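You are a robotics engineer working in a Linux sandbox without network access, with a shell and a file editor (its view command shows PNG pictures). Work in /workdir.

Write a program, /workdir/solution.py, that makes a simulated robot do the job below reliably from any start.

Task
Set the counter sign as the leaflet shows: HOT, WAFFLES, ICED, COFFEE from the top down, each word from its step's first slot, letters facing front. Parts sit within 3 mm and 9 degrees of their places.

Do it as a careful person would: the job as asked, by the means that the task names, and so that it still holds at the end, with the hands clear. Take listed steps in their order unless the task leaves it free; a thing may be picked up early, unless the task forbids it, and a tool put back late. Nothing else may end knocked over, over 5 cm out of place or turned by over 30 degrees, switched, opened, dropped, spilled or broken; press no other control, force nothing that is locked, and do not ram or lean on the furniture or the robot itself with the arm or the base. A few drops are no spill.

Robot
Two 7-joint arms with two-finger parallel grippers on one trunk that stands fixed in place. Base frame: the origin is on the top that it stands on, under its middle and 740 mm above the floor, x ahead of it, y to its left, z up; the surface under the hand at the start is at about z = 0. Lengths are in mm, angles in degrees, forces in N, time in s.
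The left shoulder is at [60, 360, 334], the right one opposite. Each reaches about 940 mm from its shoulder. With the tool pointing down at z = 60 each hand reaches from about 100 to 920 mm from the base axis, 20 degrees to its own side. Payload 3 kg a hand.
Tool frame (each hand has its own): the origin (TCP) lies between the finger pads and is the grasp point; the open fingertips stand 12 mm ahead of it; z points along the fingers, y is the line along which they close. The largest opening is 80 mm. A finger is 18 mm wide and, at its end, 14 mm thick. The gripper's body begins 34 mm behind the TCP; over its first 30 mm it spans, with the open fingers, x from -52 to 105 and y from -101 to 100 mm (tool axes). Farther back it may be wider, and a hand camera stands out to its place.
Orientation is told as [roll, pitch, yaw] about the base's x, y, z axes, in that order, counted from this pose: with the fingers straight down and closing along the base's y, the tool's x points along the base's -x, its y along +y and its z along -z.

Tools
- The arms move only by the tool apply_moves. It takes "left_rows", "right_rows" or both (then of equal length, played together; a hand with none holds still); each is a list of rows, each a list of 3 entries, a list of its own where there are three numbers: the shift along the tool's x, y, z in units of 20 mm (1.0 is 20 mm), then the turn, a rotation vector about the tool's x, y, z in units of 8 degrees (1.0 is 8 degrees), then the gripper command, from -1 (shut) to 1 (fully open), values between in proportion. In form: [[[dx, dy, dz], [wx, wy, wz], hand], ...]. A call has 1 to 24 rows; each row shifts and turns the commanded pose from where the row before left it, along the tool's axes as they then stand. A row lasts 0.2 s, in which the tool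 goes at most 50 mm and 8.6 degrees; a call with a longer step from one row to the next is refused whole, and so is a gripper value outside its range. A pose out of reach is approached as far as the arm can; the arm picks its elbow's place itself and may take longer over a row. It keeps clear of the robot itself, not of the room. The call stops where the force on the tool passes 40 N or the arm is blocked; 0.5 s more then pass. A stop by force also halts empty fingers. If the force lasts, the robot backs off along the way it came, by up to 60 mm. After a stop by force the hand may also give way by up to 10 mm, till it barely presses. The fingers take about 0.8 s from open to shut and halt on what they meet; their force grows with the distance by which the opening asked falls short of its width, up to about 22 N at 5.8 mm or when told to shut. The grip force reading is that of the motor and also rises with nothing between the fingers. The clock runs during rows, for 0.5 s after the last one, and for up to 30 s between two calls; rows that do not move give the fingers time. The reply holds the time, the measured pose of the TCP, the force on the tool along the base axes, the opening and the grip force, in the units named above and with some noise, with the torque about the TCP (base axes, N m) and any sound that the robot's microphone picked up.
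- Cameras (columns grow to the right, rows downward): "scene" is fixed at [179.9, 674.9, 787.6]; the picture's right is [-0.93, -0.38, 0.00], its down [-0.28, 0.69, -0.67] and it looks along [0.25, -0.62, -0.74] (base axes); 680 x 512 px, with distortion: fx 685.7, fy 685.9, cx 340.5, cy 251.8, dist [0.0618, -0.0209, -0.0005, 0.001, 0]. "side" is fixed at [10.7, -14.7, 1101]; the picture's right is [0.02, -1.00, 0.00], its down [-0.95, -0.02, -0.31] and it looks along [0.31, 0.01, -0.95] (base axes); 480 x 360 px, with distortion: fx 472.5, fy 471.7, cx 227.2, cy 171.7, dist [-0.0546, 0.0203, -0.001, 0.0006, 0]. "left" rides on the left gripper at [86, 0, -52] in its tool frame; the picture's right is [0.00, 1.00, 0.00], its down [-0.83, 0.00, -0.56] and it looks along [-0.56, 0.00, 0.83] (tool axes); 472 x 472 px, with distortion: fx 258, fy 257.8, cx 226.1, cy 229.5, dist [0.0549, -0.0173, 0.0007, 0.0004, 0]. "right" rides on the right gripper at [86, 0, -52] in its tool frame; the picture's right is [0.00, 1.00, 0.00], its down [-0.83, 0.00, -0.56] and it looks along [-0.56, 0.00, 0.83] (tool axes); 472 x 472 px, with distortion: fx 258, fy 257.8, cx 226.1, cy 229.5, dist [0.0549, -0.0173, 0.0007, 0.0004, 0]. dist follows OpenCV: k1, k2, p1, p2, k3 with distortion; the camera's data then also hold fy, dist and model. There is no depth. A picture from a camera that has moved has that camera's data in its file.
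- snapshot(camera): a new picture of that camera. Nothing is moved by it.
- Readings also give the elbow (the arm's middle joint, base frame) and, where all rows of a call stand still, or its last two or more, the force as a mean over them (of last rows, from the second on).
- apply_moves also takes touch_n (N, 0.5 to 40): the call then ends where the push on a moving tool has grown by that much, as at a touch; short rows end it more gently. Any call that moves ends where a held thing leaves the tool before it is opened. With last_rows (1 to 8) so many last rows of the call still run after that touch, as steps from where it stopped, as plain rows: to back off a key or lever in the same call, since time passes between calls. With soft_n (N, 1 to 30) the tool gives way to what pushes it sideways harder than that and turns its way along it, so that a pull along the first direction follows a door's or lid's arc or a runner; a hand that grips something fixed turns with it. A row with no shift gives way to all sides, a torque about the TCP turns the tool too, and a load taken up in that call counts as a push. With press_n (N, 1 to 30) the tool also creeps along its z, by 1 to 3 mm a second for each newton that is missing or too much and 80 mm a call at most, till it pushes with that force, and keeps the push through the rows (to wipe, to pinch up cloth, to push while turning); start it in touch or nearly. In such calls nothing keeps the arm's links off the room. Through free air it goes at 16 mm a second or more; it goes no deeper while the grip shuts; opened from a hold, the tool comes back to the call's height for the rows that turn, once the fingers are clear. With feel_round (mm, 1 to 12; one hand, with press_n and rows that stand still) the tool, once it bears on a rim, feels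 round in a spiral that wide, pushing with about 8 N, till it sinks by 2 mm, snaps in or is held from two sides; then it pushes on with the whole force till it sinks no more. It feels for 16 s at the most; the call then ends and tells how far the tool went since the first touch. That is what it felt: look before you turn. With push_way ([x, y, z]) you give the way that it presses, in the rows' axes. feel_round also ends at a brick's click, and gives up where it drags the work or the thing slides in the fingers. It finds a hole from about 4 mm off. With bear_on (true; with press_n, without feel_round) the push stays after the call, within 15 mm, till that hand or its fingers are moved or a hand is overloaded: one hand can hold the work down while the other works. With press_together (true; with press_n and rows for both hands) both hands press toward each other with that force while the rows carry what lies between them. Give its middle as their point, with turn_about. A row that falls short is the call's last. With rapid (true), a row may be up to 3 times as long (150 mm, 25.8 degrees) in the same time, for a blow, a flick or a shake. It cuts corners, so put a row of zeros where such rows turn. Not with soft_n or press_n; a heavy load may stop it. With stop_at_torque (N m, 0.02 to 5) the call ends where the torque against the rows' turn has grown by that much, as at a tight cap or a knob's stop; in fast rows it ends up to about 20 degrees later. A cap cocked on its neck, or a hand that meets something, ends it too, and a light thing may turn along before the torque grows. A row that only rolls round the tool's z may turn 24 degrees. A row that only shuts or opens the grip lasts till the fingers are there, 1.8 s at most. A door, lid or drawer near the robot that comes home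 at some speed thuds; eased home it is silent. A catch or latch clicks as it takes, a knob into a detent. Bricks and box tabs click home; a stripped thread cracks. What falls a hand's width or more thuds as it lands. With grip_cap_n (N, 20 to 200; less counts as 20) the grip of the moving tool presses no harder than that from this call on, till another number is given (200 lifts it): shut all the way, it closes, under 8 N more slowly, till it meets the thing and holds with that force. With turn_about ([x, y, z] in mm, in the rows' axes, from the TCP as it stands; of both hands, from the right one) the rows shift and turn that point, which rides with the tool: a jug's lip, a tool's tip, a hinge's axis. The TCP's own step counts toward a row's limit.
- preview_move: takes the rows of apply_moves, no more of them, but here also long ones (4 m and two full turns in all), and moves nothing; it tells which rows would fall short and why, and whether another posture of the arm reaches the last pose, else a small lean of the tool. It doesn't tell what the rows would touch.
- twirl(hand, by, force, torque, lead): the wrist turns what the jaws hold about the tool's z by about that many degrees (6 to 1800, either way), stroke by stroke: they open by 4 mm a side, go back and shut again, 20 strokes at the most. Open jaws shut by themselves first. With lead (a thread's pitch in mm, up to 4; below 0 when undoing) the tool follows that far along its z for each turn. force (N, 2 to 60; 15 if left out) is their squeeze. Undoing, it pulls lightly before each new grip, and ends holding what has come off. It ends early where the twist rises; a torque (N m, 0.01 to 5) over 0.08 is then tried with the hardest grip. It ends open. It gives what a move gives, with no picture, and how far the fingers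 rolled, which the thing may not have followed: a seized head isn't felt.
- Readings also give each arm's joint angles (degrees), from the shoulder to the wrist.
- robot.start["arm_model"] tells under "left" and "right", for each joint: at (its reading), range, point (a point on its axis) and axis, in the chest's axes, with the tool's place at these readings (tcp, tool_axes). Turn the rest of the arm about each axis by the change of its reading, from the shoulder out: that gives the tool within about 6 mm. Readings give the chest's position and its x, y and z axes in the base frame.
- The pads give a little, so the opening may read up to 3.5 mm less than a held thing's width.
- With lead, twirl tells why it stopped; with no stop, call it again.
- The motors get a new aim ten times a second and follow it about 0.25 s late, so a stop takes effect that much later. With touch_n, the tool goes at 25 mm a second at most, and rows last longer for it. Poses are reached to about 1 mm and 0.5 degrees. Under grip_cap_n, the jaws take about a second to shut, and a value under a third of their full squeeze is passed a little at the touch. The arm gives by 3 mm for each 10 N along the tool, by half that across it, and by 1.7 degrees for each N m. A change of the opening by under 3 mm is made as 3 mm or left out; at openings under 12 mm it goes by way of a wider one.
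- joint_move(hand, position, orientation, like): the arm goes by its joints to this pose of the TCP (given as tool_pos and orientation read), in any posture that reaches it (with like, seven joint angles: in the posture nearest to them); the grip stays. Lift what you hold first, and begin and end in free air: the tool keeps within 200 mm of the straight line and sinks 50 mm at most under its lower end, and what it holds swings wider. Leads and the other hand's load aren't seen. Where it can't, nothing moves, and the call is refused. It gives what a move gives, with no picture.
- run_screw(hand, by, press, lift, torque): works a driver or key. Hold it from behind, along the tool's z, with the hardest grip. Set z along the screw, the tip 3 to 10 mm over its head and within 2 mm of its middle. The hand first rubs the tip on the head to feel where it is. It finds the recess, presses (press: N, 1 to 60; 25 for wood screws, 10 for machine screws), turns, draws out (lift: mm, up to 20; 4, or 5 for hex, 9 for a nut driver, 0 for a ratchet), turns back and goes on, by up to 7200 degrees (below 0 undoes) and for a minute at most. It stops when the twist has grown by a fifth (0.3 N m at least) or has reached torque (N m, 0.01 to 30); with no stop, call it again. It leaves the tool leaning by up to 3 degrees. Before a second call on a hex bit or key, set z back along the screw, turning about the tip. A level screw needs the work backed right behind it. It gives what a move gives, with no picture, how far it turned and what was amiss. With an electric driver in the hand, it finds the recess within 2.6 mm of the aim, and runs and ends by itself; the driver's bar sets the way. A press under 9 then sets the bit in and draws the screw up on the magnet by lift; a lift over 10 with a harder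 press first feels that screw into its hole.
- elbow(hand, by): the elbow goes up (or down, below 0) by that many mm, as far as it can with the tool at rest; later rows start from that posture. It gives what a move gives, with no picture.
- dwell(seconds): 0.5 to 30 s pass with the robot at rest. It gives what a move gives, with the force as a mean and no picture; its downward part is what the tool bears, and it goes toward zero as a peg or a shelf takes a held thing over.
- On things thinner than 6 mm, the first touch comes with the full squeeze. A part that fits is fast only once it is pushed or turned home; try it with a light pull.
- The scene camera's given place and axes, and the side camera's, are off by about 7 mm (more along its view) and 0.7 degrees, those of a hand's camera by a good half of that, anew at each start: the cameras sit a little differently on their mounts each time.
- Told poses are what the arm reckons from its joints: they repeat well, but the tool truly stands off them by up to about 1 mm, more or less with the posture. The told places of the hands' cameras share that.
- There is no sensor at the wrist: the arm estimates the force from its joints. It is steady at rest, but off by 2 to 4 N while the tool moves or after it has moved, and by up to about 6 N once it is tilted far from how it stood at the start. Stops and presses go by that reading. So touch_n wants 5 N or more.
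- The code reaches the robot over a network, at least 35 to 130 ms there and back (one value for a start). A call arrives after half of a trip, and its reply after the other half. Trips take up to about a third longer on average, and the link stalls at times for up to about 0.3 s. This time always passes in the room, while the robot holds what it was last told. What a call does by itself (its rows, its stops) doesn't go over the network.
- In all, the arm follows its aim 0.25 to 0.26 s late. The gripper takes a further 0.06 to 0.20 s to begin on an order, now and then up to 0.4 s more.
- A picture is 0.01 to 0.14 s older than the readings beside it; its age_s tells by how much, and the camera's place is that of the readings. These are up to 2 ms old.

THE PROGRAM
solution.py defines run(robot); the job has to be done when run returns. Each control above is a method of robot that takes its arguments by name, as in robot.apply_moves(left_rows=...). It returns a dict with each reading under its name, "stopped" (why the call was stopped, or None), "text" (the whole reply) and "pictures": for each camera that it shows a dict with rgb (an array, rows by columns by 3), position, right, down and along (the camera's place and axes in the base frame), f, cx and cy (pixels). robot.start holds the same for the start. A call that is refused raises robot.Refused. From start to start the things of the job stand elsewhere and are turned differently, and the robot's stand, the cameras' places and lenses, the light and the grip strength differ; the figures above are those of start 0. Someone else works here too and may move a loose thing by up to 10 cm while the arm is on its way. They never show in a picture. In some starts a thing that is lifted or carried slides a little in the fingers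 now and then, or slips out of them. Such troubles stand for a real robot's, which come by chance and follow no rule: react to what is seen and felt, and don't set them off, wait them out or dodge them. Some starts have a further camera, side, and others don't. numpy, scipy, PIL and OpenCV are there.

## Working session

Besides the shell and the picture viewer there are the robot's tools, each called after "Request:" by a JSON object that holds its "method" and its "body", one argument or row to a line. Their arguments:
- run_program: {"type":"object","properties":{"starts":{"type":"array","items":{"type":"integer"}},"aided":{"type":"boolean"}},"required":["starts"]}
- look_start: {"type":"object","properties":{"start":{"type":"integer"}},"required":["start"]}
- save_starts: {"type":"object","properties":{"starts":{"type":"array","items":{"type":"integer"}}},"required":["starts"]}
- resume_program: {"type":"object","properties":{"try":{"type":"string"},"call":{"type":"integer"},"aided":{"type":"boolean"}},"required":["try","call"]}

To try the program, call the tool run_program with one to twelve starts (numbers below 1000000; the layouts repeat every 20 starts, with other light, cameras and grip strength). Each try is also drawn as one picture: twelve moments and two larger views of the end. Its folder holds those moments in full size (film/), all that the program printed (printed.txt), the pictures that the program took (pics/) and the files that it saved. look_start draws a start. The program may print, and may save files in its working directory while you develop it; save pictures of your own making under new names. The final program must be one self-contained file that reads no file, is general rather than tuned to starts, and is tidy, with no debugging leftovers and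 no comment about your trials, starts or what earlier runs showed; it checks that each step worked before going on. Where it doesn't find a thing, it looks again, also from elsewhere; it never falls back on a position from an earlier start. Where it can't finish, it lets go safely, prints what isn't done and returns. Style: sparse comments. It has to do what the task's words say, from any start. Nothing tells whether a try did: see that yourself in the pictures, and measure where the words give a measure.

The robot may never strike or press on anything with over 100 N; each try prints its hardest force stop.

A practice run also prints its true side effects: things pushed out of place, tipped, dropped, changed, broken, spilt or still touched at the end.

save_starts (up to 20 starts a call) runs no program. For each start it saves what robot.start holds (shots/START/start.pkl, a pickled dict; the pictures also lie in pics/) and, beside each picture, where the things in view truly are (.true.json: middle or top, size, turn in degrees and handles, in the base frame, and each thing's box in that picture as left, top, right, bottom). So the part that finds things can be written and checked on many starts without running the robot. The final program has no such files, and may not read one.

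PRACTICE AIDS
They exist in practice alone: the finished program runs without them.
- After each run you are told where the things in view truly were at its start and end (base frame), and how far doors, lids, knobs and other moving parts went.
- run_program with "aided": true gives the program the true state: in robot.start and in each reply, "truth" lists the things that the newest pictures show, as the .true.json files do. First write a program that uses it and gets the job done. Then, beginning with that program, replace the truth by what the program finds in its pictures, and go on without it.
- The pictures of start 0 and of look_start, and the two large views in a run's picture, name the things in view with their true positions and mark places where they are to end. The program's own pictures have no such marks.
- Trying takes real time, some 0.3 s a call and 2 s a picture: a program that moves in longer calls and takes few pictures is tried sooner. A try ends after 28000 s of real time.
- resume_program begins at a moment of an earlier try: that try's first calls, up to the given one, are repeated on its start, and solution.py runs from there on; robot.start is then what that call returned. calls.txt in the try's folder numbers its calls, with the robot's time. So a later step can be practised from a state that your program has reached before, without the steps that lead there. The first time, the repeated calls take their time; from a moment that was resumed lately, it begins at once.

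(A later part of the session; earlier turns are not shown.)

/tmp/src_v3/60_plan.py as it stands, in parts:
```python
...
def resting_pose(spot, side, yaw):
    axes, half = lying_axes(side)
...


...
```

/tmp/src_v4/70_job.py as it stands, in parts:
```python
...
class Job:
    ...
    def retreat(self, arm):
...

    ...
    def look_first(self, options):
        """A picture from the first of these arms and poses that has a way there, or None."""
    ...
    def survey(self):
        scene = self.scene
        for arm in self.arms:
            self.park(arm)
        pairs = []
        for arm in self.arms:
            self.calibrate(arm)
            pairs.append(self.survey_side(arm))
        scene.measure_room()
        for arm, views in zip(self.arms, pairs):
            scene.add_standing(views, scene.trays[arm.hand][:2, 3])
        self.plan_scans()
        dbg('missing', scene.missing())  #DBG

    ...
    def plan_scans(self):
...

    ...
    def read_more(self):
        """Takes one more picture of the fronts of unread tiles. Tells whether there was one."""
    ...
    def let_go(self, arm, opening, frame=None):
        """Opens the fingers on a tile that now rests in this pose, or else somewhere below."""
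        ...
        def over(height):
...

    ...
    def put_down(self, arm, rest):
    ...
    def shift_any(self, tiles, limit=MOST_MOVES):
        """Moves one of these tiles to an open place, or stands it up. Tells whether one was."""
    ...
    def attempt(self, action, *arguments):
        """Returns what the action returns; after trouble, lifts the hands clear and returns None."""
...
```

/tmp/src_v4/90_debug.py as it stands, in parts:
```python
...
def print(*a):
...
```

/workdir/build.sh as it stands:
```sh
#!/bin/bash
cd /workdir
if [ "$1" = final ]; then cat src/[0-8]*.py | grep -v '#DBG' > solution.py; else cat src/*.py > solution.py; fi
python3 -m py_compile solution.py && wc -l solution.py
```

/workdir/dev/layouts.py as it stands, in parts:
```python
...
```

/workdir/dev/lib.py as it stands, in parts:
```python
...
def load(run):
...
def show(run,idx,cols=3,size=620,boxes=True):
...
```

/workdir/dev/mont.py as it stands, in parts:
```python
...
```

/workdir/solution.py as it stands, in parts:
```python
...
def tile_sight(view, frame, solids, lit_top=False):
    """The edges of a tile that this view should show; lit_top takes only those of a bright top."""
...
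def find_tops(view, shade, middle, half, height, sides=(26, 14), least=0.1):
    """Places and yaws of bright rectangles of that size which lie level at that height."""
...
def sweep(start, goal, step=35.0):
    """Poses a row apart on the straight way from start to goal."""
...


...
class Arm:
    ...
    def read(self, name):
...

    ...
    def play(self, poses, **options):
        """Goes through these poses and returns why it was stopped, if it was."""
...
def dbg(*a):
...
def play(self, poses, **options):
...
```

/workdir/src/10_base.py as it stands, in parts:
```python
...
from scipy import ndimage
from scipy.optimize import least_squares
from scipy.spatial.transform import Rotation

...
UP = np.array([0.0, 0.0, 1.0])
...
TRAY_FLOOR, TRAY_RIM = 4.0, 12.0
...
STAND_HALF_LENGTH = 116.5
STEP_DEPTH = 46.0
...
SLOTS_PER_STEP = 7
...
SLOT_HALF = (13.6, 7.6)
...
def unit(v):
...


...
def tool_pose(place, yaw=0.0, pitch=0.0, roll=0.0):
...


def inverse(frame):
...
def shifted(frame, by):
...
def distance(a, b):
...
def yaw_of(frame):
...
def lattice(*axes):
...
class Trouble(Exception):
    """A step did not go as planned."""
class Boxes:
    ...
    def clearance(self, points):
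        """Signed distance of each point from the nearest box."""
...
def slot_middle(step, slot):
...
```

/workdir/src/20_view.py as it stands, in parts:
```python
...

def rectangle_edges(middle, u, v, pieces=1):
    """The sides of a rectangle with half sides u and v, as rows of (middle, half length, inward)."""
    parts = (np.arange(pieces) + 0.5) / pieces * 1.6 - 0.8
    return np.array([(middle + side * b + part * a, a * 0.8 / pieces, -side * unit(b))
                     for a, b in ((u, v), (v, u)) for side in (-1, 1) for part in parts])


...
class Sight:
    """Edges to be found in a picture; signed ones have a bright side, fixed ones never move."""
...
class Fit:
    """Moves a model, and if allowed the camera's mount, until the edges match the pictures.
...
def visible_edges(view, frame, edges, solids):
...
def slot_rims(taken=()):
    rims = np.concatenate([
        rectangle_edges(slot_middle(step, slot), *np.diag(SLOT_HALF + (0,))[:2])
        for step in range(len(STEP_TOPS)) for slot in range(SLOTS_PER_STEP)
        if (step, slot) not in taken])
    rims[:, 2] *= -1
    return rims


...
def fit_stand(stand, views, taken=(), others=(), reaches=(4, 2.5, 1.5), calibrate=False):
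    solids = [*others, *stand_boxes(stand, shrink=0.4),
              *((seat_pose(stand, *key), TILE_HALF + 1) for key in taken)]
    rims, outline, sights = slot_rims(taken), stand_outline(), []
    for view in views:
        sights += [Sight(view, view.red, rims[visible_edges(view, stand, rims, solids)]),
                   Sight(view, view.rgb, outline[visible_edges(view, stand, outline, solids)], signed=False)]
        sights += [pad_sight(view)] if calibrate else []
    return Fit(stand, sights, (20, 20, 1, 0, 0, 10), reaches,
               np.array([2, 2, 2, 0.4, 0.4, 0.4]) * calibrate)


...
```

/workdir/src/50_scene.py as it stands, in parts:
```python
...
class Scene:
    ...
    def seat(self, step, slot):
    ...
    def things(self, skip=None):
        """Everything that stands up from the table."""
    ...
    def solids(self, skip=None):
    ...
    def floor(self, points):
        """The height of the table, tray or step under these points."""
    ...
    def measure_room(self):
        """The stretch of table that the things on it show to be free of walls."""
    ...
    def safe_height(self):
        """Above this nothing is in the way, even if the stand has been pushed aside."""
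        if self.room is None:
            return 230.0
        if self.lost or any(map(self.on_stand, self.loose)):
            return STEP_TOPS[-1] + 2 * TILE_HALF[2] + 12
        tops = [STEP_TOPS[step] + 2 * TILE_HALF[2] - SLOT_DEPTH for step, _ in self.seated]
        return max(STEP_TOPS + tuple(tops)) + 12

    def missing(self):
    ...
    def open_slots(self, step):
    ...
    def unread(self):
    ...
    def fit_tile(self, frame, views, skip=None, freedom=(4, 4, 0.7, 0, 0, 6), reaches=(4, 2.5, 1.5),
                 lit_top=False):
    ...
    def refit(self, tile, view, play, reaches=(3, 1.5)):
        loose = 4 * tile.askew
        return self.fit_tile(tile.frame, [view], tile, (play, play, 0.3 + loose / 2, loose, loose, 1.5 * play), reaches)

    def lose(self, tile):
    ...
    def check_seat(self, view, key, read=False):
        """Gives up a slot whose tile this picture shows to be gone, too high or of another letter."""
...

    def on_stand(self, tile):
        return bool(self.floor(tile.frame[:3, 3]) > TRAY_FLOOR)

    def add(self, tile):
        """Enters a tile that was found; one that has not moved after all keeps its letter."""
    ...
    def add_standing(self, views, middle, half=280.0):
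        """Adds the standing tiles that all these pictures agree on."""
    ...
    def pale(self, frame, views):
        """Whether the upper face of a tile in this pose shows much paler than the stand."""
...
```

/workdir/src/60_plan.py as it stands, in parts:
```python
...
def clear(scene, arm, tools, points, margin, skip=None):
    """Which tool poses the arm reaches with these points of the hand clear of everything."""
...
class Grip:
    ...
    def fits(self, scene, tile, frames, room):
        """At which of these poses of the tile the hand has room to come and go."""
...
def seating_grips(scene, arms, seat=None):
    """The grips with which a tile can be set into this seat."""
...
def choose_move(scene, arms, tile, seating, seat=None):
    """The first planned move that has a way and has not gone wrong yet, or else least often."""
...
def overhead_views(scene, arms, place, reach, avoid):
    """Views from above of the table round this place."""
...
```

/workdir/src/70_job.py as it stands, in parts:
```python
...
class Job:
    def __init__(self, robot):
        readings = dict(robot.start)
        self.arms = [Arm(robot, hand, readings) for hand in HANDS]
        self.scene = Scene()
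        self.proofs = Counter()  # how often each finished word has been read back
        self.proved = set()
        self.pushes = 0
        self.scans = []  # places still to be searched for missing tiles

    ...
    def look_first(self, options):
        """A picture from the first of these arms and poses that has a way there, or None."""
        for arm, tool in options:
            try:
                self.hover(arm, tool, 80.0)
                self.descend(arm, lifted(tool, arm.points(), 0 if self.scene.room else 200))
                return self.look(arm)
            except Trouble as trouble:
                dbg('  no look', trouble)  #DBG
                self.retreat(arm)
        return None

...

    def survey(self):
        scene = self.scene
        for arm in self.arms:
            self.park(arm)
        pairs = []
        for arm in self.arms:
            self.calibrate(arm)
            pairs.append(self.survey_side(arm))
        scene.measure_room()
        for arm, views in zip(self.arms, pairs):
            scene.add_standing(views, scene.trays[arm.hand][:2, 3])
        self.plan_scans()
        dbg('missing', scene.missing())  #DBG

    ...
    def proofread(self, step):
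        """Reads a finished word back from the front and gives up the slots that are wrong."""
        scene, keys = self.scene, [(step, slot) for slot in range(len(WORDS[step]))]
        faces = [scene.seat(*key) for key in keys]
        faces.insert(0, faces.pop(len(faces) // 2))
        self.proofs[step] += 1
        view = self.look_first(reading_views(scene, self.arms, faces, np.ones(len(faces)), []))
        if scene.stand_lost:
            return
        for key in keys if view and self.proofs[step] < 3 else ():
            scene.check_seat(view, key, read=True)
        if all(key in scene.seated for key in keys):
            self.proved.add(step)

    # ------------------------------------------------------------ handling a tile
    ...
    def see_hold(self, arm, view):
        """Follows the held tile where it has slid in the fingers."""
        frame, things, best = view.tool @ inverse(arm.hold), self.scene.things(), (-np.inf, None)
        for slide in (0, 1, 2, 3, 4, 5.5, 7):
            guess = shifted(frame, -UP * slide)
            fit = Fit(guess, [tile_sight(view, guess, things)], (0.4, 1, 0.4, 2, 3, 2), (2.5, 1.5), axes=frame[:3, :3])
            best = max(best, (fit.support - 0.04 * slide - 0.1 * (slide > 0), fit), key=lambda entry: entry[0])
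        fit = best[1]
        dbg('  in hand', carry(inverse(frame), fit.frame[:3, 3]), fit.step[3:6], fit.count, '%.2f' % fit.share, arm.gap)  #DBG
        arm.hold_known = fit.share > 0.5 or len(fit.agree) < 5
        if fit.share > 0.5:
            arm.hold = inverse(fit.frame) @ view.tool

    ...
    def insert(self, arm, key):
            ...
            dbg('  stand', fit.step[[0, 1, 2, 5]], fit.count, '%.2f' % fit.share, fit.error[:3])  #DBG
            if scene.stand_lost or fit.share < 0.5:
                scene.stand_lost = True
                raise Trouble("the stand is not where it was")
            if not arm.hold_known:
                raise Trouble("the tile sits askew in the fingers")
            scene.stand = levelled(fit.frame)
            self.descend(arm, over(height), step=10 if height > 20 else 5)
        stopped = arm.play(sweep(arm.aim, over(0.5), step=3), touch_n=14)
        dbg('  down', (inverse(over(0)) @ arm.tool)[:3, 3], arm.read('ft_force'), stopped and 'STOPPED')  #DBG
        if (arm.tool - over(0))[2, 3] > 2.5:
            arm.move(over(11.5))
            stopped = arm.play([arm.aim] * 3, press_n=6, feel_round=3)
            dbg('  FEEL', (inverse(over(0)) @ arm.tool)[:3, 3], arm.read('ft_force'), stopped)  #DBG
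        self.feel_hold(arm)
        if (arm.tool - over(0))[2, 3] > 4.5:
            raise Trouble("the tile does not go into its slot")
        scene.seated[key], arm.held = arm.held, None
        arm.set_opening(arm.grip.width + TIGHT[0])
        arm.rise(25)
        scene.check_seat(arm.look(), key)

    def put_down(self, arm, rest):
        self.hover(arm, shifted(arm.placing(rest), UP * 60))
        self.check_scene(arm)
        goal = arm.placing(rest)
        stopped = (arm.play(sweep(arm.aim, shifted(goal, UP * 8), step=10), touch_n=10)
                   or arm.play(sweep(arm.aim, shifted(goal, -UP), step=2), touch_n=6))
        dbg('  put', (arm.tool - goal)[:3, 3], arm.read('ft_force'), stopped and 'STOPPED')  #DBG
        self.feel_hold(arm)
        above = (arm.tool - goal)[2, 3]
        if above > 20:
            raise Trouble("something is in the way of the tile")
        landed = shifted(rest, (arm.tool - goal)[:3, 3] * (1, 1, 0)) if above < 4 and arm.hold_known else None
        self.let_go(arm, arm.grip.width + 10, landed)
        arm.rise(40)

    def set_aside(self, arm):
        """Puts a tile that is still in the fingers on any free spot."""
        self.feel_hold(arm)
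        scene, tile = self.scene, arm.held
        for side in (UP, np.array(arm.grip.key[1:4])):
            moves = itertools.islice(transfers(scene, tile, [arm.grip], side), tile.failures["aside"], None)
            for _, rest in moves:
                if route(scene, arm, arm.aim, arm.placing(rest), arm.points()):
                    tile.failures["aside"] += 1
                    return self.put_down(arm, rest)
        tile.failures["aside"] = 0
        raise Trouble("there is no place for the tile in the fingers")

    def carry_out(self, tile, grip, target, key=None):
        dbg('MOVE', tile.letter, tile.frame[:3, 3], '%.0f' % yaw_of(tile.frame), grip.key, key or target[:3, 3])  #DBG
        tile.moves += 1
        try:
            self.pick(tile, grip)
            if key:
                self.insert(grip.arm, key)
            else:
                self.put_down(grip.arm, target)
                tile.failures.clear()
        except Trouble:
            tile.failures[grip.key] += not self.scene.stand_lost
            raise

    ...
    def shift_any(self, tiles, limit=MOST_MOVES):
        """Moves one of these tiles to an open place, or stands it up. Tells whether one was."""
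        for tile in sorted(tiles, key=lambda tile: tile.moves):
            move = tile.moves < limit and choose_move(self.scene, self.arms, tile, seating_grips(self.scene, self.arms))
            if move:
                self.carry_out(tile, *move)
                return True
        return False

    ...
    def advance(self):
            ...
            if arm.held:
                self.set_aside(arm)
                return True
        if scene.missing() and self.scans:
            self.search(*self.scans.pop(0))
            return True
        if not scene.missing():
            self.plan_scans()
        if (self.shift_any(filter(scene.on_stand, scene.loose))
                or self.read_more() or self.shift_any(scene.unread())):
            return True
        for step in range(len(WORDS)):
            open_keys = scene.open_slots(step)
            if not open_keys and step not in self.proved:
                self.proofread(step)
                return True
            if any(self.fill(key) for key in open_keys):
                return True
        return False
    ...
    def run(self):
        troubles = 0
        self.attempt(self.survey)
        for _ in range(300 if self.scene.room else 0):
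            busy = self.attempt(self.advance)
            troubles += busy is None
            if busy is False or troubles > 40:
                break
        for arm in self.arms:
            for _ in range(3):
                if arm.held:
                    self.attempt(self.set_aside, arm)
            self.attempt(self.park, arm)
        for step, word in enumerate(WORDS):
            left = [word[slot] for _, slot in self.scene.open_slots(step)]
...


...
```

View /workdir/runs/026_start88/film.png

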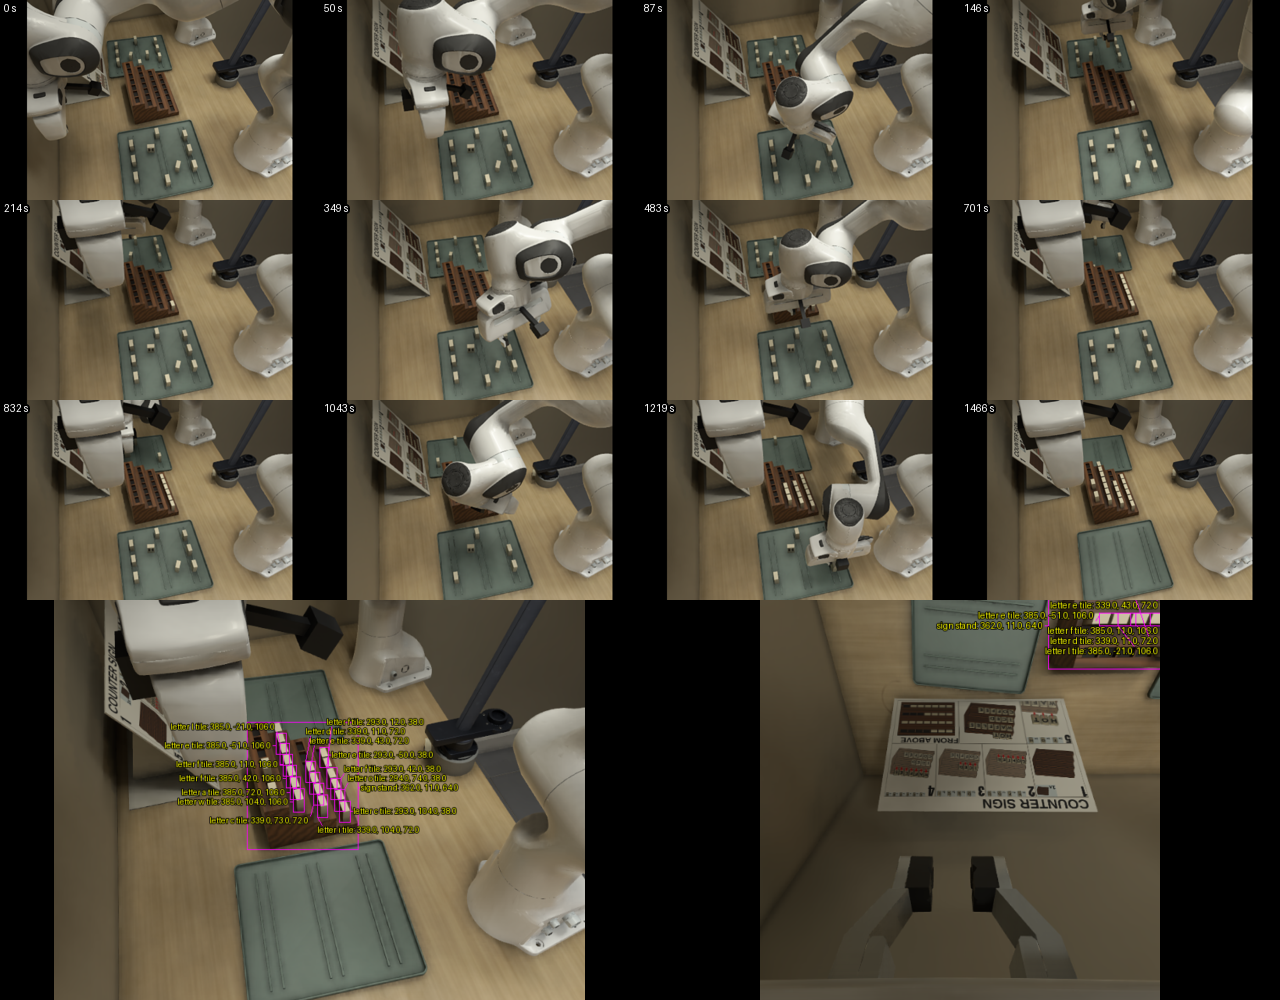

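```bash
cd /workdir/dev; python3 - <<'E'
from lib import *
L=load('026_start88'); idx=[]
for i,e in enumerate(L):
    if 195<e['t']<440:
        T=[(t['centre'],t.get('tilt')) for t in e['truth'] or [] if t['name'].startswith('letter o')]
        if T and abs(T[0][0][2]-26)>1: print(i,e['t'],e['tool'][:3,3].round(),T); idx.append(i)
print([ (i,e['t'],e['tool'][:3,3].round()) for i,e in enumerate(L) if 204<e['t']<229 or 377<e['t']<416])
E
```

```text
[(29, 209.4, array([393.,   8., 304.])), (30, 211.3, array([380., -79., 304.])), (31, 213.7, array([454., -54., 304.])), (32, 224.1, array([421., -21., 424.])), (33, 225.9, array([277., -85., 424.])), (34, 228.4, array([317.,  84., 424.])), (55, 377.5, array([ 495., -236.,  260.])), (56, 382.2, array([ 570., -143.,  260.])), (57, 384.9, array([ 461., -166.,  260.])), (58, 387.9, array([502., -49., 260.])), (59, 402.9, array([577., 136., 260.])), (60, 405.6, array([608.,  94., 260.]))]
```

```bash
cd /workdir/dev; python3 -c "
from lib import *
show('026_start88',[29,31,32,56,58,60],3,440,False)"
```

```text
(no output)
```

View /workdir/view/a.png

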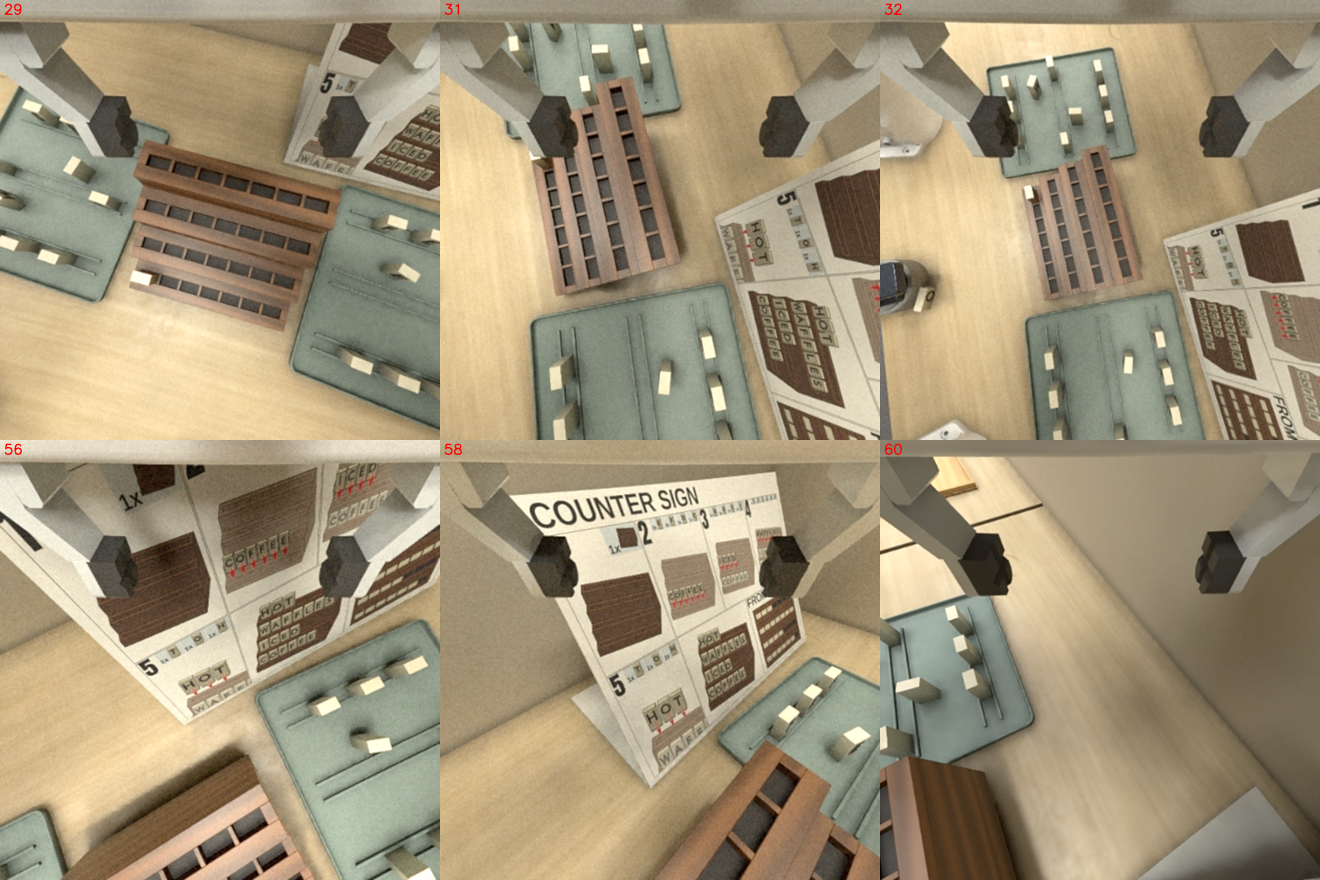

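```bash
cd /workdir; cat src/35_letters.py; ./build.sh final; awk 'length>108 {print FILENAME": "FNR": "length}' solution.py | wc -l; awk 'length>108 {print FNR": "$0}' solution.py; python3 -m pyflakes solution.py 2>&1 | head; python3 - <<'E'
import re
s=open('/workdir/solution.py').read()
for n in set(re.findall(r'def (\w+)',s))|set(re.findall(r'^([A-Z_]+)\b',s,re.M)):
    if len(re.findall(r'\b'+n+r'\b',s))<2: print('unused',n)
E
```

```text
# ---------------------------------------------------------------- reading letters

def arc(x, z, half_width, half_height, first, last):
    angles = np.radians(np.linspace(first, last, 24))
    return list(zip(x + half_width * np.cos(angles), z + half_height * np.sin(angles)))


STROKES = {  # middle lines on the tile's front, from its centre
    "A": [[(-9.0, -5), (0, 15.2), (9.0, -5)], [(-5, 1.7), (5, 1.7)]],
    "C": [arc(2.0, 5.7, 9.2, 9.2, 52, 308)],
    "D": [[(-7.6, -3.2), (-7.6, 14.5)] + arc(-1.2, 5.65, 8.9, 8.85, 90, -90) + [(-7.6, -3.2)]],
    "E": [[(4.6, 14.5), (-4.2, 14.5), (-4.2, -3.2), (4.6, -3.2)], [(-4.2, 6), (4.3, 6)]],
    "F": [[(4.3, 14.5), (-4, 14.5), (-4, -4)], [(-4, 6), (4, 6)]],
    "H": [[(-7.1, -4), (-7.1, 15)], [(7.1, -4), (7.1, 15)], [(-7, 5.9), (7, 5.9)]],
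    "I": [[(0, -4), (0, 15)]],
    "L": [[(-4.5, 15), (-4.5, -3.2), (4.9, -3.2)]],
    "O": [arc(0, 5.7, 9.2, 9.2, 0, 360)],
    "S": [arc(0.5, 11, 4.2, 3.8, 40, 240) + arc(-0.2, 1, 4.7, 4.4, 65, -155)],
    "T": [[(-7, 14.5), (7, 14.5)], [(0, 14.5), (0, -4)]],
    "W": [[(-9.8, 16), (-4.6, -3.5), (0, 14.5), (4.6, -3.5), (9.8, 16)]],
}
LETTERS = sorted(STROKES)
FLIPS = [pose(turn=turn) for turn in ((0, 0, 0), (0, 180, 0), (0, 0, 180), (180, 0, 0))]
FACE_X, FACE_Z = np.arange(-11.0, 11.5), np.arange(20.0, -20.5, -1)


def draw_glyphs():
    """Each letter upright and upside down, at a pixel a millimetre with a margin of one."""
    glyphs = []
    for letter in LETTERS:
        ink = np.zeros((43 * 8, 25 * 8), np.uint8)
        lines = [np.rint((np.array(line) * (1, -1) + (12.5, 21.5)) * 8 - 0.5).astype(np.int32)
                 for line in STROKES[letter]]
        cv2.polylines(ink, lines, False, 255, 21 if letter == "W" else 29)
        ink[:38], ink[216:] = 0, 0
        ink = cv2.resize(ink, (25, 43), interpolation=cv2.INTER_AREA) / np.float32(255)
        glyphs += [ink, ink[::-1, ::-1]]
    return np.dstack(glyphs)


GLYPHS = draw_glyphs()


def read_face(view, frame, solids):
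    """Log likelihoods of each letter upright and upside down, and of none, on the front face."""
    nothing = np.zeros((len(LETTERS), 2)), 0.0
    toward = unit(carry(inverse(frame), view.eye) + (0, TILE_HALF[1], 0))
    if toward[1] > -0.25:
        return nothing
    points = carry(frame, lattice(FACE_Z, [-TILE_HALF[1]], FACE_X)[:, ::-1])
    seen = view.shows(points, solids)
    if seen.mean() < 0.5:
        return nothing
    pixels = view.project(points).reshape(len(FACE_Z), len(FACE_X), 2)
    shade = view.sample(view.grey, pixels).ravel()[seen]

    scale = np.column_stack([pixels[20, 12] - pixels[20, 11], pixels[21, 11] - pixels[20, 11]])
    blur = np.linalg.inv(0.8 * np.linalg.inv(scale.T @ scale) + 0.2 * np.eye(2))
    offsets = lattice(np.arange(-7, 8), np.arange(-7, 8))[:, ::-1]
    kernel = np.exp(-0.5 * ((offsets @ blur) * offsets).sum(axis=1)).reshape(15, 15)
    inks = cv2.filter2D(GLYPHS, -1, kernel / kernel.sum(), borderType=cv2.BORDER_CONSTANT)
    inks = np.stack([inks[r:r + len(FACE_Z), c:c + len(FACE_X)].reshape(len(seen), -1)[seen]
                     for r in range(3) for c in range(3)])

    z, x = (lattice(FACE_Z, FACE_X)[seen] / 20).T
    smooth = np.column_stack([z ** 0, z, z ** 2, z ** 3, x, x * z])
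    paper = np.ones(len(shade), bool)
    for _ in range(3):
        light = np.maximum(smooth @ np.linalg.lstsq(smooth[paper], shade[paper], rcond=None)[0], 3)
        paper = shade > 0.85 * light
    basis = np.linalg.qr(smooth)[0]
    dark = 1 - np.minimum(shade / light, 1.3)
    dark -= basis @ (basis.T @ dark)
    inks = inks - basis @ (basis.T @ inks)
    overlap, energy, blank = dark @ inks, (inks ** 2).sum(axis=1), dark @ dark
    depth = np.clip(overlap / np.maximum(energy, 1e-6), 0.5, 1.0)
    errors = (blank - 2 * depth * overlap + depth ** 2 * energy).min(axis=0)
    least = min(errors.min(), blank)
    weight = min(seen.sum() * abs(np.linalg.det(scale)) / 25, 25) / (least + 0.003 * seen.sum())
    return (least - errors).reshape(-1, 2) * weight, (least - blank) * weight


def read_tile(view, frame, solids):
    """Log likelihoods by letter and by the flip that turns the frame into the tile's own."""
    scores = np.zeros((len(LETTERS), len(FLIPS)))
    for side in (0, 2):
        inked, blank = read_face(view, frame @ FLIPS[side], solids)
        scores[:, side:side + 2] += inked
        scores[:, 2 - side:4 - side] += blank
    return np.maximum(scores, -40)
1876 solution.py
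17
406:     ends = [((side * (STAND_HALF_LENGTH - 0.1), (step - 1.5) * STEP_DEPTH + y, top), (0, 9, 0), (side, 0, 0))
418:                    Sight(view, view.rgb, outline[visible_edges(view, stand, outline, solids)], signed=False)]
1003:         gaps = {tile: min((distance(tile.frame, frame) for frame in frames), default=0) for tile in self.loose}
1032:         return self.fit_tile(tile.frame, [view], tile, (play, play, 0.3 + loose / 2, loose, loose, 1.5 * play), reaches)
1116:             for top, yaw, score in find_tops(view, view.rgb[..., 2], centre, span, ground + sizes[2] + 2, sizes, 0.03)[:40]:
1140:         seeds += [self.seat(*key) for key in SLOTS if key not in self.seated and self.pale(self.seat(*key), views)]
1152:             if (self.missing() and fit.share > 0.75 and fit.count >= 20 and self.solids().clearance(core).min() > 2
1281:         rests = np.array([resting_pose(spot, side, yaw_of(scene.stand) + turn) for spot in spots[first:first + 6]
1355:         hold[1:3, 3] = (step - 1) * STEP_DEPTH - 5 - tips[:, 1].max(), STEP_TOPS[step] + 4 - tips[:, 2].min()
1518:         return self.look_first(overhead_views(self.scene, arms, place, reach, [view.eye for view in earlier]))
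1561:             views = [self.look_first([(arm, tool_pose((x, (y + out) * arm.side, 330), 0, 25))]) for out in (0, 60)]
1577:         self.scans += [((x, y), 330) for x in (260, front - 150) for y in np.linspace(right + 170, left - 170, 4)]
1655:             fit = Fit(guess, [tile_sight(view, guess, things)], (0.4, 1, 0.4, 2, 3, 2), (2.5, 1.5), axes=frame[:3, :3])
1656:             best = max(best, (fit.support - 0.04 * slide - 0.1 * (slide > 0), fit), key=lambda entry: entry[0])
1743:         landed = shifted(rest, (arm.tool - goal)[:3, 3] * (1, 1, 0)) if above < 4 and arm.hold_known else None
1780:         moves = [(tile, *move) for tile in tiles if (move := choose_move(scene, self.arms, tile, seating, seat))]
1792:             move = tile.moves < limit and choose_move(self.scene, self.arms, tile, seating_grips(self.scene, self.arms))
python3.13: No module named pyflakes
```

```bash
cd /workdir; cp -r src /tmp/src_v5; cat > dev/sub.py <<'E'
def sub(p,*pairs):
    p='/workdir/src/'+p; s=open(p).read()
    for a,b in pairs:
        assert a in s,(p,a)
        s=s.replace(a,b)
    open(p,'w').write(s)
E
cd dev; python3 - <<'E'
from sub import sub
sub('20_view.py',('''    ends = [((side * (STAND_HALF_LENGTH - 0.1), (step - 1.5) * STEP_DEPTH + y, top), (0, 9, 0), (side, 0, 0))
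''','''    end = STAND_HALF_LENGTH - 0.1
    ends = [((side * end, (step - 1.5) * STEP_DEPTH + y, top), (0, 9, 0), (side, 0, 0))
'''),('''        sights += [Sight(view, view.red, rims[visible_edges(view, stand, rims, solids)]),
                   Sight(view, view.rgb, outline[visible_edges(view, stand, outline, solids)], signed=False)]
''','''        for image, edges, signed in ((view.red, rims, True), (view.rgb, outline, False)):
            sights.append(Sight(view, image, edges[visible_edges(view, stand, edges, solids)], signed))
'''),('''    rims = np.concatenate([
        rectangle_edges(slot_middle(step, slot), *np.diag(SLOT_HALF + (0,))[:2])
        for step in range(len(STEP_TOPS)) for slot in range(SLOTS_PER_STEP)
        if (step, slot) not in taken])
''','''    rims = np.concatenate([rectangle_edges(slot_middle(*key), *np.diag(SLOT_HALF + (0,))[:2])
                           for key in SLOTS if key not in taken])
'''),('''def rectangle_edges(middle, u, v, pieces=1):
    """The sides of a rectangle with half sides u and v, as rows of (middle, half length, inward)."""
    parts = (np.arange(pieces) + 0.5) / pieces * 1.6 - 0.8
    return np.array([(middle + side * b + part * a, a * 0.8 / pieces, -side * unit(b))
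                     for a, b in ((u, v), (v, u)) for side in (-1, 1) for part in parts])
''','''def rectangle_edges(middle, u, v):
    """The sides of a rectangle with half sides u and v, as rows of (middle, half length, outward)."""
    return np.array([(middle + side * b, a * 0.8, side * unit(b))
                     for a, b in ((u, v), (v, u)) for side in (-1, 1)])
'''),('''    rims = np.concatenate([rectangle_edges(slot_middle(*key), *np.diag(SLOT_HALF + (0,))[:2])
                           for key in SLOTS if key not in taken])
    rims[:, 2] *= -1
    return rims
''','''    return np.concatenate([rectangle_edges(slot_middle(*key), *np.diag(SLOT_HALF + (0,))[:2])
                           for key in SLOTS if key not in taken])
'''))
sub('50_scene.py',('''        gaps = {tile: min((distance(tile.frame, frame) for frame in frames), default=0) for tile in self.loose}
''','''        gaps = {tile: min((distance(tile.frame, frame) for frame in frames), default=0)
                for tile in self.loose}
'''),('''        loose = 4 * tile.askew
        return self.fit_tile(tile.frame, [view], tile, (play, play, 0.3 + loose / 2, loose, loose, 1.5 * play), reaches)
''','''        tilt = 4 * tile.askew
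        freedom = (play, play, 0.3 + tilt / 2, tilt, tilt, 1.5 * play)
        return self.fit_tile(tile.frame, [view], tile, freedom, reaches)
'''),('''            for top, yaw, score in find_tops(view, view.rgb[..., 2], centre, span, ground + sizes[2] + 2, sizes, 0.03)[:40]:
''','''            tops = find_tops(view, view.rgb[..., 2], centre, span, ground + sizes[2] + 2, sizes, 0.03)
            for top, yaw, score in tops[:40]:
'''),('''        seeds += [self.seat(*key) for key in SLOTS if key not in self.seated and self.pale(self.seat(*key), views)]
''','''        seats = [self.seat(*key) for key in SLOTS if key not in self.seated]
        seeds += [seat for seat in seats if self.pale(seat, views)]
'''),('''            if (self.missing() and fit.share > 0.75 and fit.count >= 20 and self.solids().clearance(core).min() > 2
                    and (not self.on_stand(fit) or self.pale(fit.frame, views))):
''','''            if (self.missing() and fit.share > 0.75 and fit.count >= 20
                    and self.solids().clearance(core).min() > 2
                    and (not self.on_stand(fit.frame) or self.pale(fit.frame, views))):
'''),('''    def on_stand(self, tile):
        return bool(self.floor(tile.frame[:3, 3]) > TRAY_FLOOR)
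''','''    def on_stand(self, frame):
        return bool(self.floor(frame[:3, 3]) > TRAY_FLOOR)

    def strays(self):
        """The loose tiles that have come to rest on the stand."""
        return [tile for tile in self.loose if self.on_stand(tile.frame)]
'''),("any(map(self.on_stand, self.loose))","self.strays()"))
sub('60_plan.py',('''        rests = np.array([resting_pose(spot, side, yaw_of(scene.stand) + turn) for spot in spots[first:first + 6]
''','''        rests = np.array([resting_pose(spot, side, yaw_of(scene.stand) + turn)
                          for spot in spots[first:first + 6]
'''),('''        hold[1:3, 3] = (step - 1) * STEP_DEPTH - 5 - tips[:, 1].max(), STEP_TOPS[step] + 4 - tips[:, 2].min()
''','''        hold[1, 3] = (step - 1) * STEP_DEPTH - 5 - tips[:, 1].max()
        hold[2, 3] = STEP_TOPS[step] + 4 - tips[:, 2].min()
'''))
sub('70_job.py',('''        return self.look_first(overhead_views(self.scene, arms, place, reach, [view.eye for view in earlier]))
''','''        avoid = [view.eye for view in earlier]
        return self.look_first(overhead_views(self.scene, arms, place, reach, avoid))
'''),('''            views = [self.look_first([(arm, tool_pose((x, (y + out) * arm.side, 330), 0, 25))]) for out in (0, 60)]
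''','''            views = [self.look_first([(arm, tool_pose((x, (y + out) * arm.side, 330), 0, 25))])
                     for out in (0, 60)]
'''),('''        self.scans += [((x, y), 330) for x in (260, front - 150) for y in np.linspace(right + 170, left - 170, 4)]
''','''        self.scans += [(place, 330) for place in
                       lattice((260, front - 150), np.linspace(right + 170, left - 170, 4))]
'''),('''        frame, things, best = view.tool @ inverse(arm.hold), self.scene.things(), (-np.inf, None)
        for slide in (0, 1, 2, 3, 4, 5.5, 7):
            guess = shifted(frame, -UP * slide)
            fit = Fit(guess, [tile_sight(view, guess, things)], (0.4, 1, 0.4, 2, 3, 2), (2.5, 1.5), axes=frame[:3, :3])
            best = max(best, (fit.support - 0.04 * slide - 0.1 * (slide > 0), fit), key=lambda entry: entry[0])
        fit = best[1]
''','''        frame, things, fits = view.tool @ inverse(arm.hold), self.scene.things(), {}
        for slide in (0, 1, 2, 3, 4, 5.5, 7):
            guess = shifted(frame, -UP * slide)
            fit = Fit(guess, [tile_sight(view, guess, things)], (0.4, 1, 0.4, 2, 3, 2), (2.5, 1.5),
                      axes=frame[:3, :3])
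            fits[fit] = fit.support - 0.04 * slide - 0.1 * (slide > 0)
        fit = max(fits, key=fits.get)
'''),('''        above = (arm.tool - goal)[2, 3]
        if above > 20:
            raise Trouble("something is in the way of the tile")
        landed = shifted(rest, (arm.tool - goal)[:3, 3] * (1, 1, 0)) if above < 4 and arm.hold_known else None
''','''        off = (arm.tool - goal)[:3, 3]
        if off[2] > 20:
            raise Trouble("something is in the way of the tile")
        landed = shifted(rest, off * (1, 1, 0)) if off[2] < 4 and arm.hold_known else None
'''),('''        stopped = (arm.play(sweep(arm.aim, shifted(goal, UP * 8), step=10), touch_n=10)
                   or arm.play(sweep(arm.aim, shifted(goal, -UP), step=2), touch_n=6))
        dbg('  put', (arm.tool - goal)[:3, 3], arm.read('ft_force'), stopped and 'STOPPED')  #DBG
''','''        if not arm.play(sweep(arm.aim, shifted(goal, UP * 8), step=10), touch_n=10):
            arm.play(sweep(arm.aim, shifted(goal, -UP), step=2), touch_n=6)
        dbg('  put', (arm.tool - goal)[:3, 3], arm.read('ft_force'))  #DBG
'''),('''        stopped = arm.play(sweep(arm.aim, over(0.5), step=3), touch_n=14)
        dbg('  down', (inverse(over(0)) @ arm.tool)[:3, 3], arm.read('ft_force'), stopped and 'STOPPED')  #DBG
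''','''        arm.play(sweep(arm.aim, over(0.5), step=3), touch_n=14)
        dbg('  down', (inverse(over(0)) @ arm.tool)[:3, 3], arm.read('ft_force'))  #DBG
'''),('''            stopped = arm.play([arm.aim] * 3, press_n=6, feel_round=3)
            dbg('  FEEL', (inverse(over(0)) @ arm.tool)[:3, 3], arm.read('ft_force'), stopped)  #DBG
''','''            arm.play([arm.aim] * 3, press_n=6, feel_round=3)
            dbg('  FEEL', (inverse(over(0)) @ arm.tool)[:3, 3], arm.read('ft_force'))  #DBG
'''),('''        moves = [(tile, *move) for tile in tiles if (move := choose_move(scene, self.arms, tile, seating, seat))]
''','''        moves = [(tile, *move) for tile in tiles
                 if (move := choose_move(scene, self.arms, tile, seating, seat))]
'''),('''        for tile in sorted(tiles, key=lambda tile: tile.moves):
            move = tile.moves < limit and choose_move(self.scene, self.arms, tile, seating_grips(self.scene, self.arms))
''','''        seating = seating_grips(self.scene, self.arms)
        for tile in sorted(tiles, key=lambda tile: tile.moves):
            move = tile.moves < limit and choose_move(self.scene, self.arms, tile, seating)
'''),('''        if (self.shift_any(filter(scene.on_stand, scene.loose))
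                or self.read_more() or self.shift_any(scene.unread())):
''','''        if self.shift_any(scene.strays()) or self.read_more() or self.shift_any(scene.unread()):
'''),('''                    return self.put_down(arm, rest)
''','''                    self.put_down(arm, rest)
                    return
'''),('''    def carry_out(self''','''    def release(self, arm):
        """Lowers the held tile wherever the hand is until it touches, and lets go."""
        arm.play(sweep(arm.aim, shifted(arm.aim, -UP * arm.aim[2, 3]), step=5), touch_n=6)
        self.let_go(arm, arm.grip.width + 10)
        self.retreat(arm)

    def carry_out(self'''),('''        except Trouble as trouble:
            print(f"Trouble: {trouble}.")
            dbg('TROUBLE', trouble)  #DBG
''','''        except Exception as trouble:  # whatever went wrong, the hands have to get clear
            print(f"Trouble: {trouble}.")
            dbg('TROUBLE', trouble if isinstance(trouble, Trouble) else 'EXC ' + traceback.format_exc())  #DBG
        self.proved.clear()
'''),('''            for _ in range(3):
                if arm.held:
                    self.attempt(self.set_aside, arm)
''','''            for action in (self.set_aside, self.set_aside, self.release):
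                if arm.held:
                    self.attempt(action, arm)
'''),('''        self.proofs = Counter()  # how often each finished word has been read back
        self.proved = set()
''','''        self.proved = set()  # the steps whose words have been read back
        self.doubts = Counter()
'''),('''        self.proofs[step] += 1
''',''),('''        for key in keys if view and self.proofs[step] < 3 else ():
            scene.check_seat(view, key, read=True)
        if all(key in scene.seated for key in keys):
            self.proved.add(step)
''','''        for key in keys if view and self.doubts[step] < 3 else ():
            scene.check_seat(view, key, read=True)
        if scene.open_slots(step):
            self.doubts[step] += 1
        else:
            self.proved.add(step)
'''),('''        self.attempt(self.survey)
        for _ in''','''        for _ in range(2):
            if self.scene.room is None:
                self.attempt(self.survey)
        for _ in'''),('''    def survey(self):
        scene = self.scene
''','''    def survey(self):
        scene = self.scene = Scene()
'''))
sub('10_base.py',("from scipy.optimize import least_squares\n",""))
E
cd ..; grep -n "least_squares\|pieces" src/*.py | head; ./build.sh final; awk 'length>108 {print FNR": "$0}' solution.py; ./build.sh
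```

```text
src/30_tiles.py:24:    """The twelve edges of a tile in pieces, and the normals of the two faces that meet in each."""
src/30_tiles.py:28:        pieces = int(TILE_HALF[k] // 5.2) + 1
src/30_tiles.py:30:            for part in (np.arange(pieces) + 0.5) / pieces * 1.7 - 0.85:
src/30_tiles.py:31:                edges.append((middle + a + b + part * axes[k], axes[k] * 0.85 / pieces, np.zeros(3)))
1898 solution.py
1977 solution.py
```

```bash
cd /workdir/dev; python3 - <<'E'
from sub import sub
sub('70_job.py',('''        scene.measure_room()
        for arm, views in zip(self.arms, pairs):
            scene.add_standing(views, scene.trays[arm.hand][:2, 3])
        self.plan_scans()
''','''        scene.measure_room()
        self.plan_scans()
        for arm, views in zip(self.arms, pairs):
            scene.add_standing(views, scene.trays[arm.hand][:2, 3])
'''))
E
cd ..; ./build.sh; ls runs/026_start90 runs/026_start90/film; du -sh runs; df -h /workdir | tail -1
```

```text
1977 solution.py
runs/026_start90:
calls.txt
film
film.png
out.txt
pics
printed.txt
solution.py
views.pkl

runs/026_start90/film:
00_0s.png
01_36s.png
02_82s.png
03_116s.png
04_185s.png
05_261s.png
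06_407s.png
07_560s.png
08_700s.png
09_820s.png
10_1013s.png
11_1139s.png
3.5G	runs
/dev/vda        252G  5.0G   77G   7% /
```

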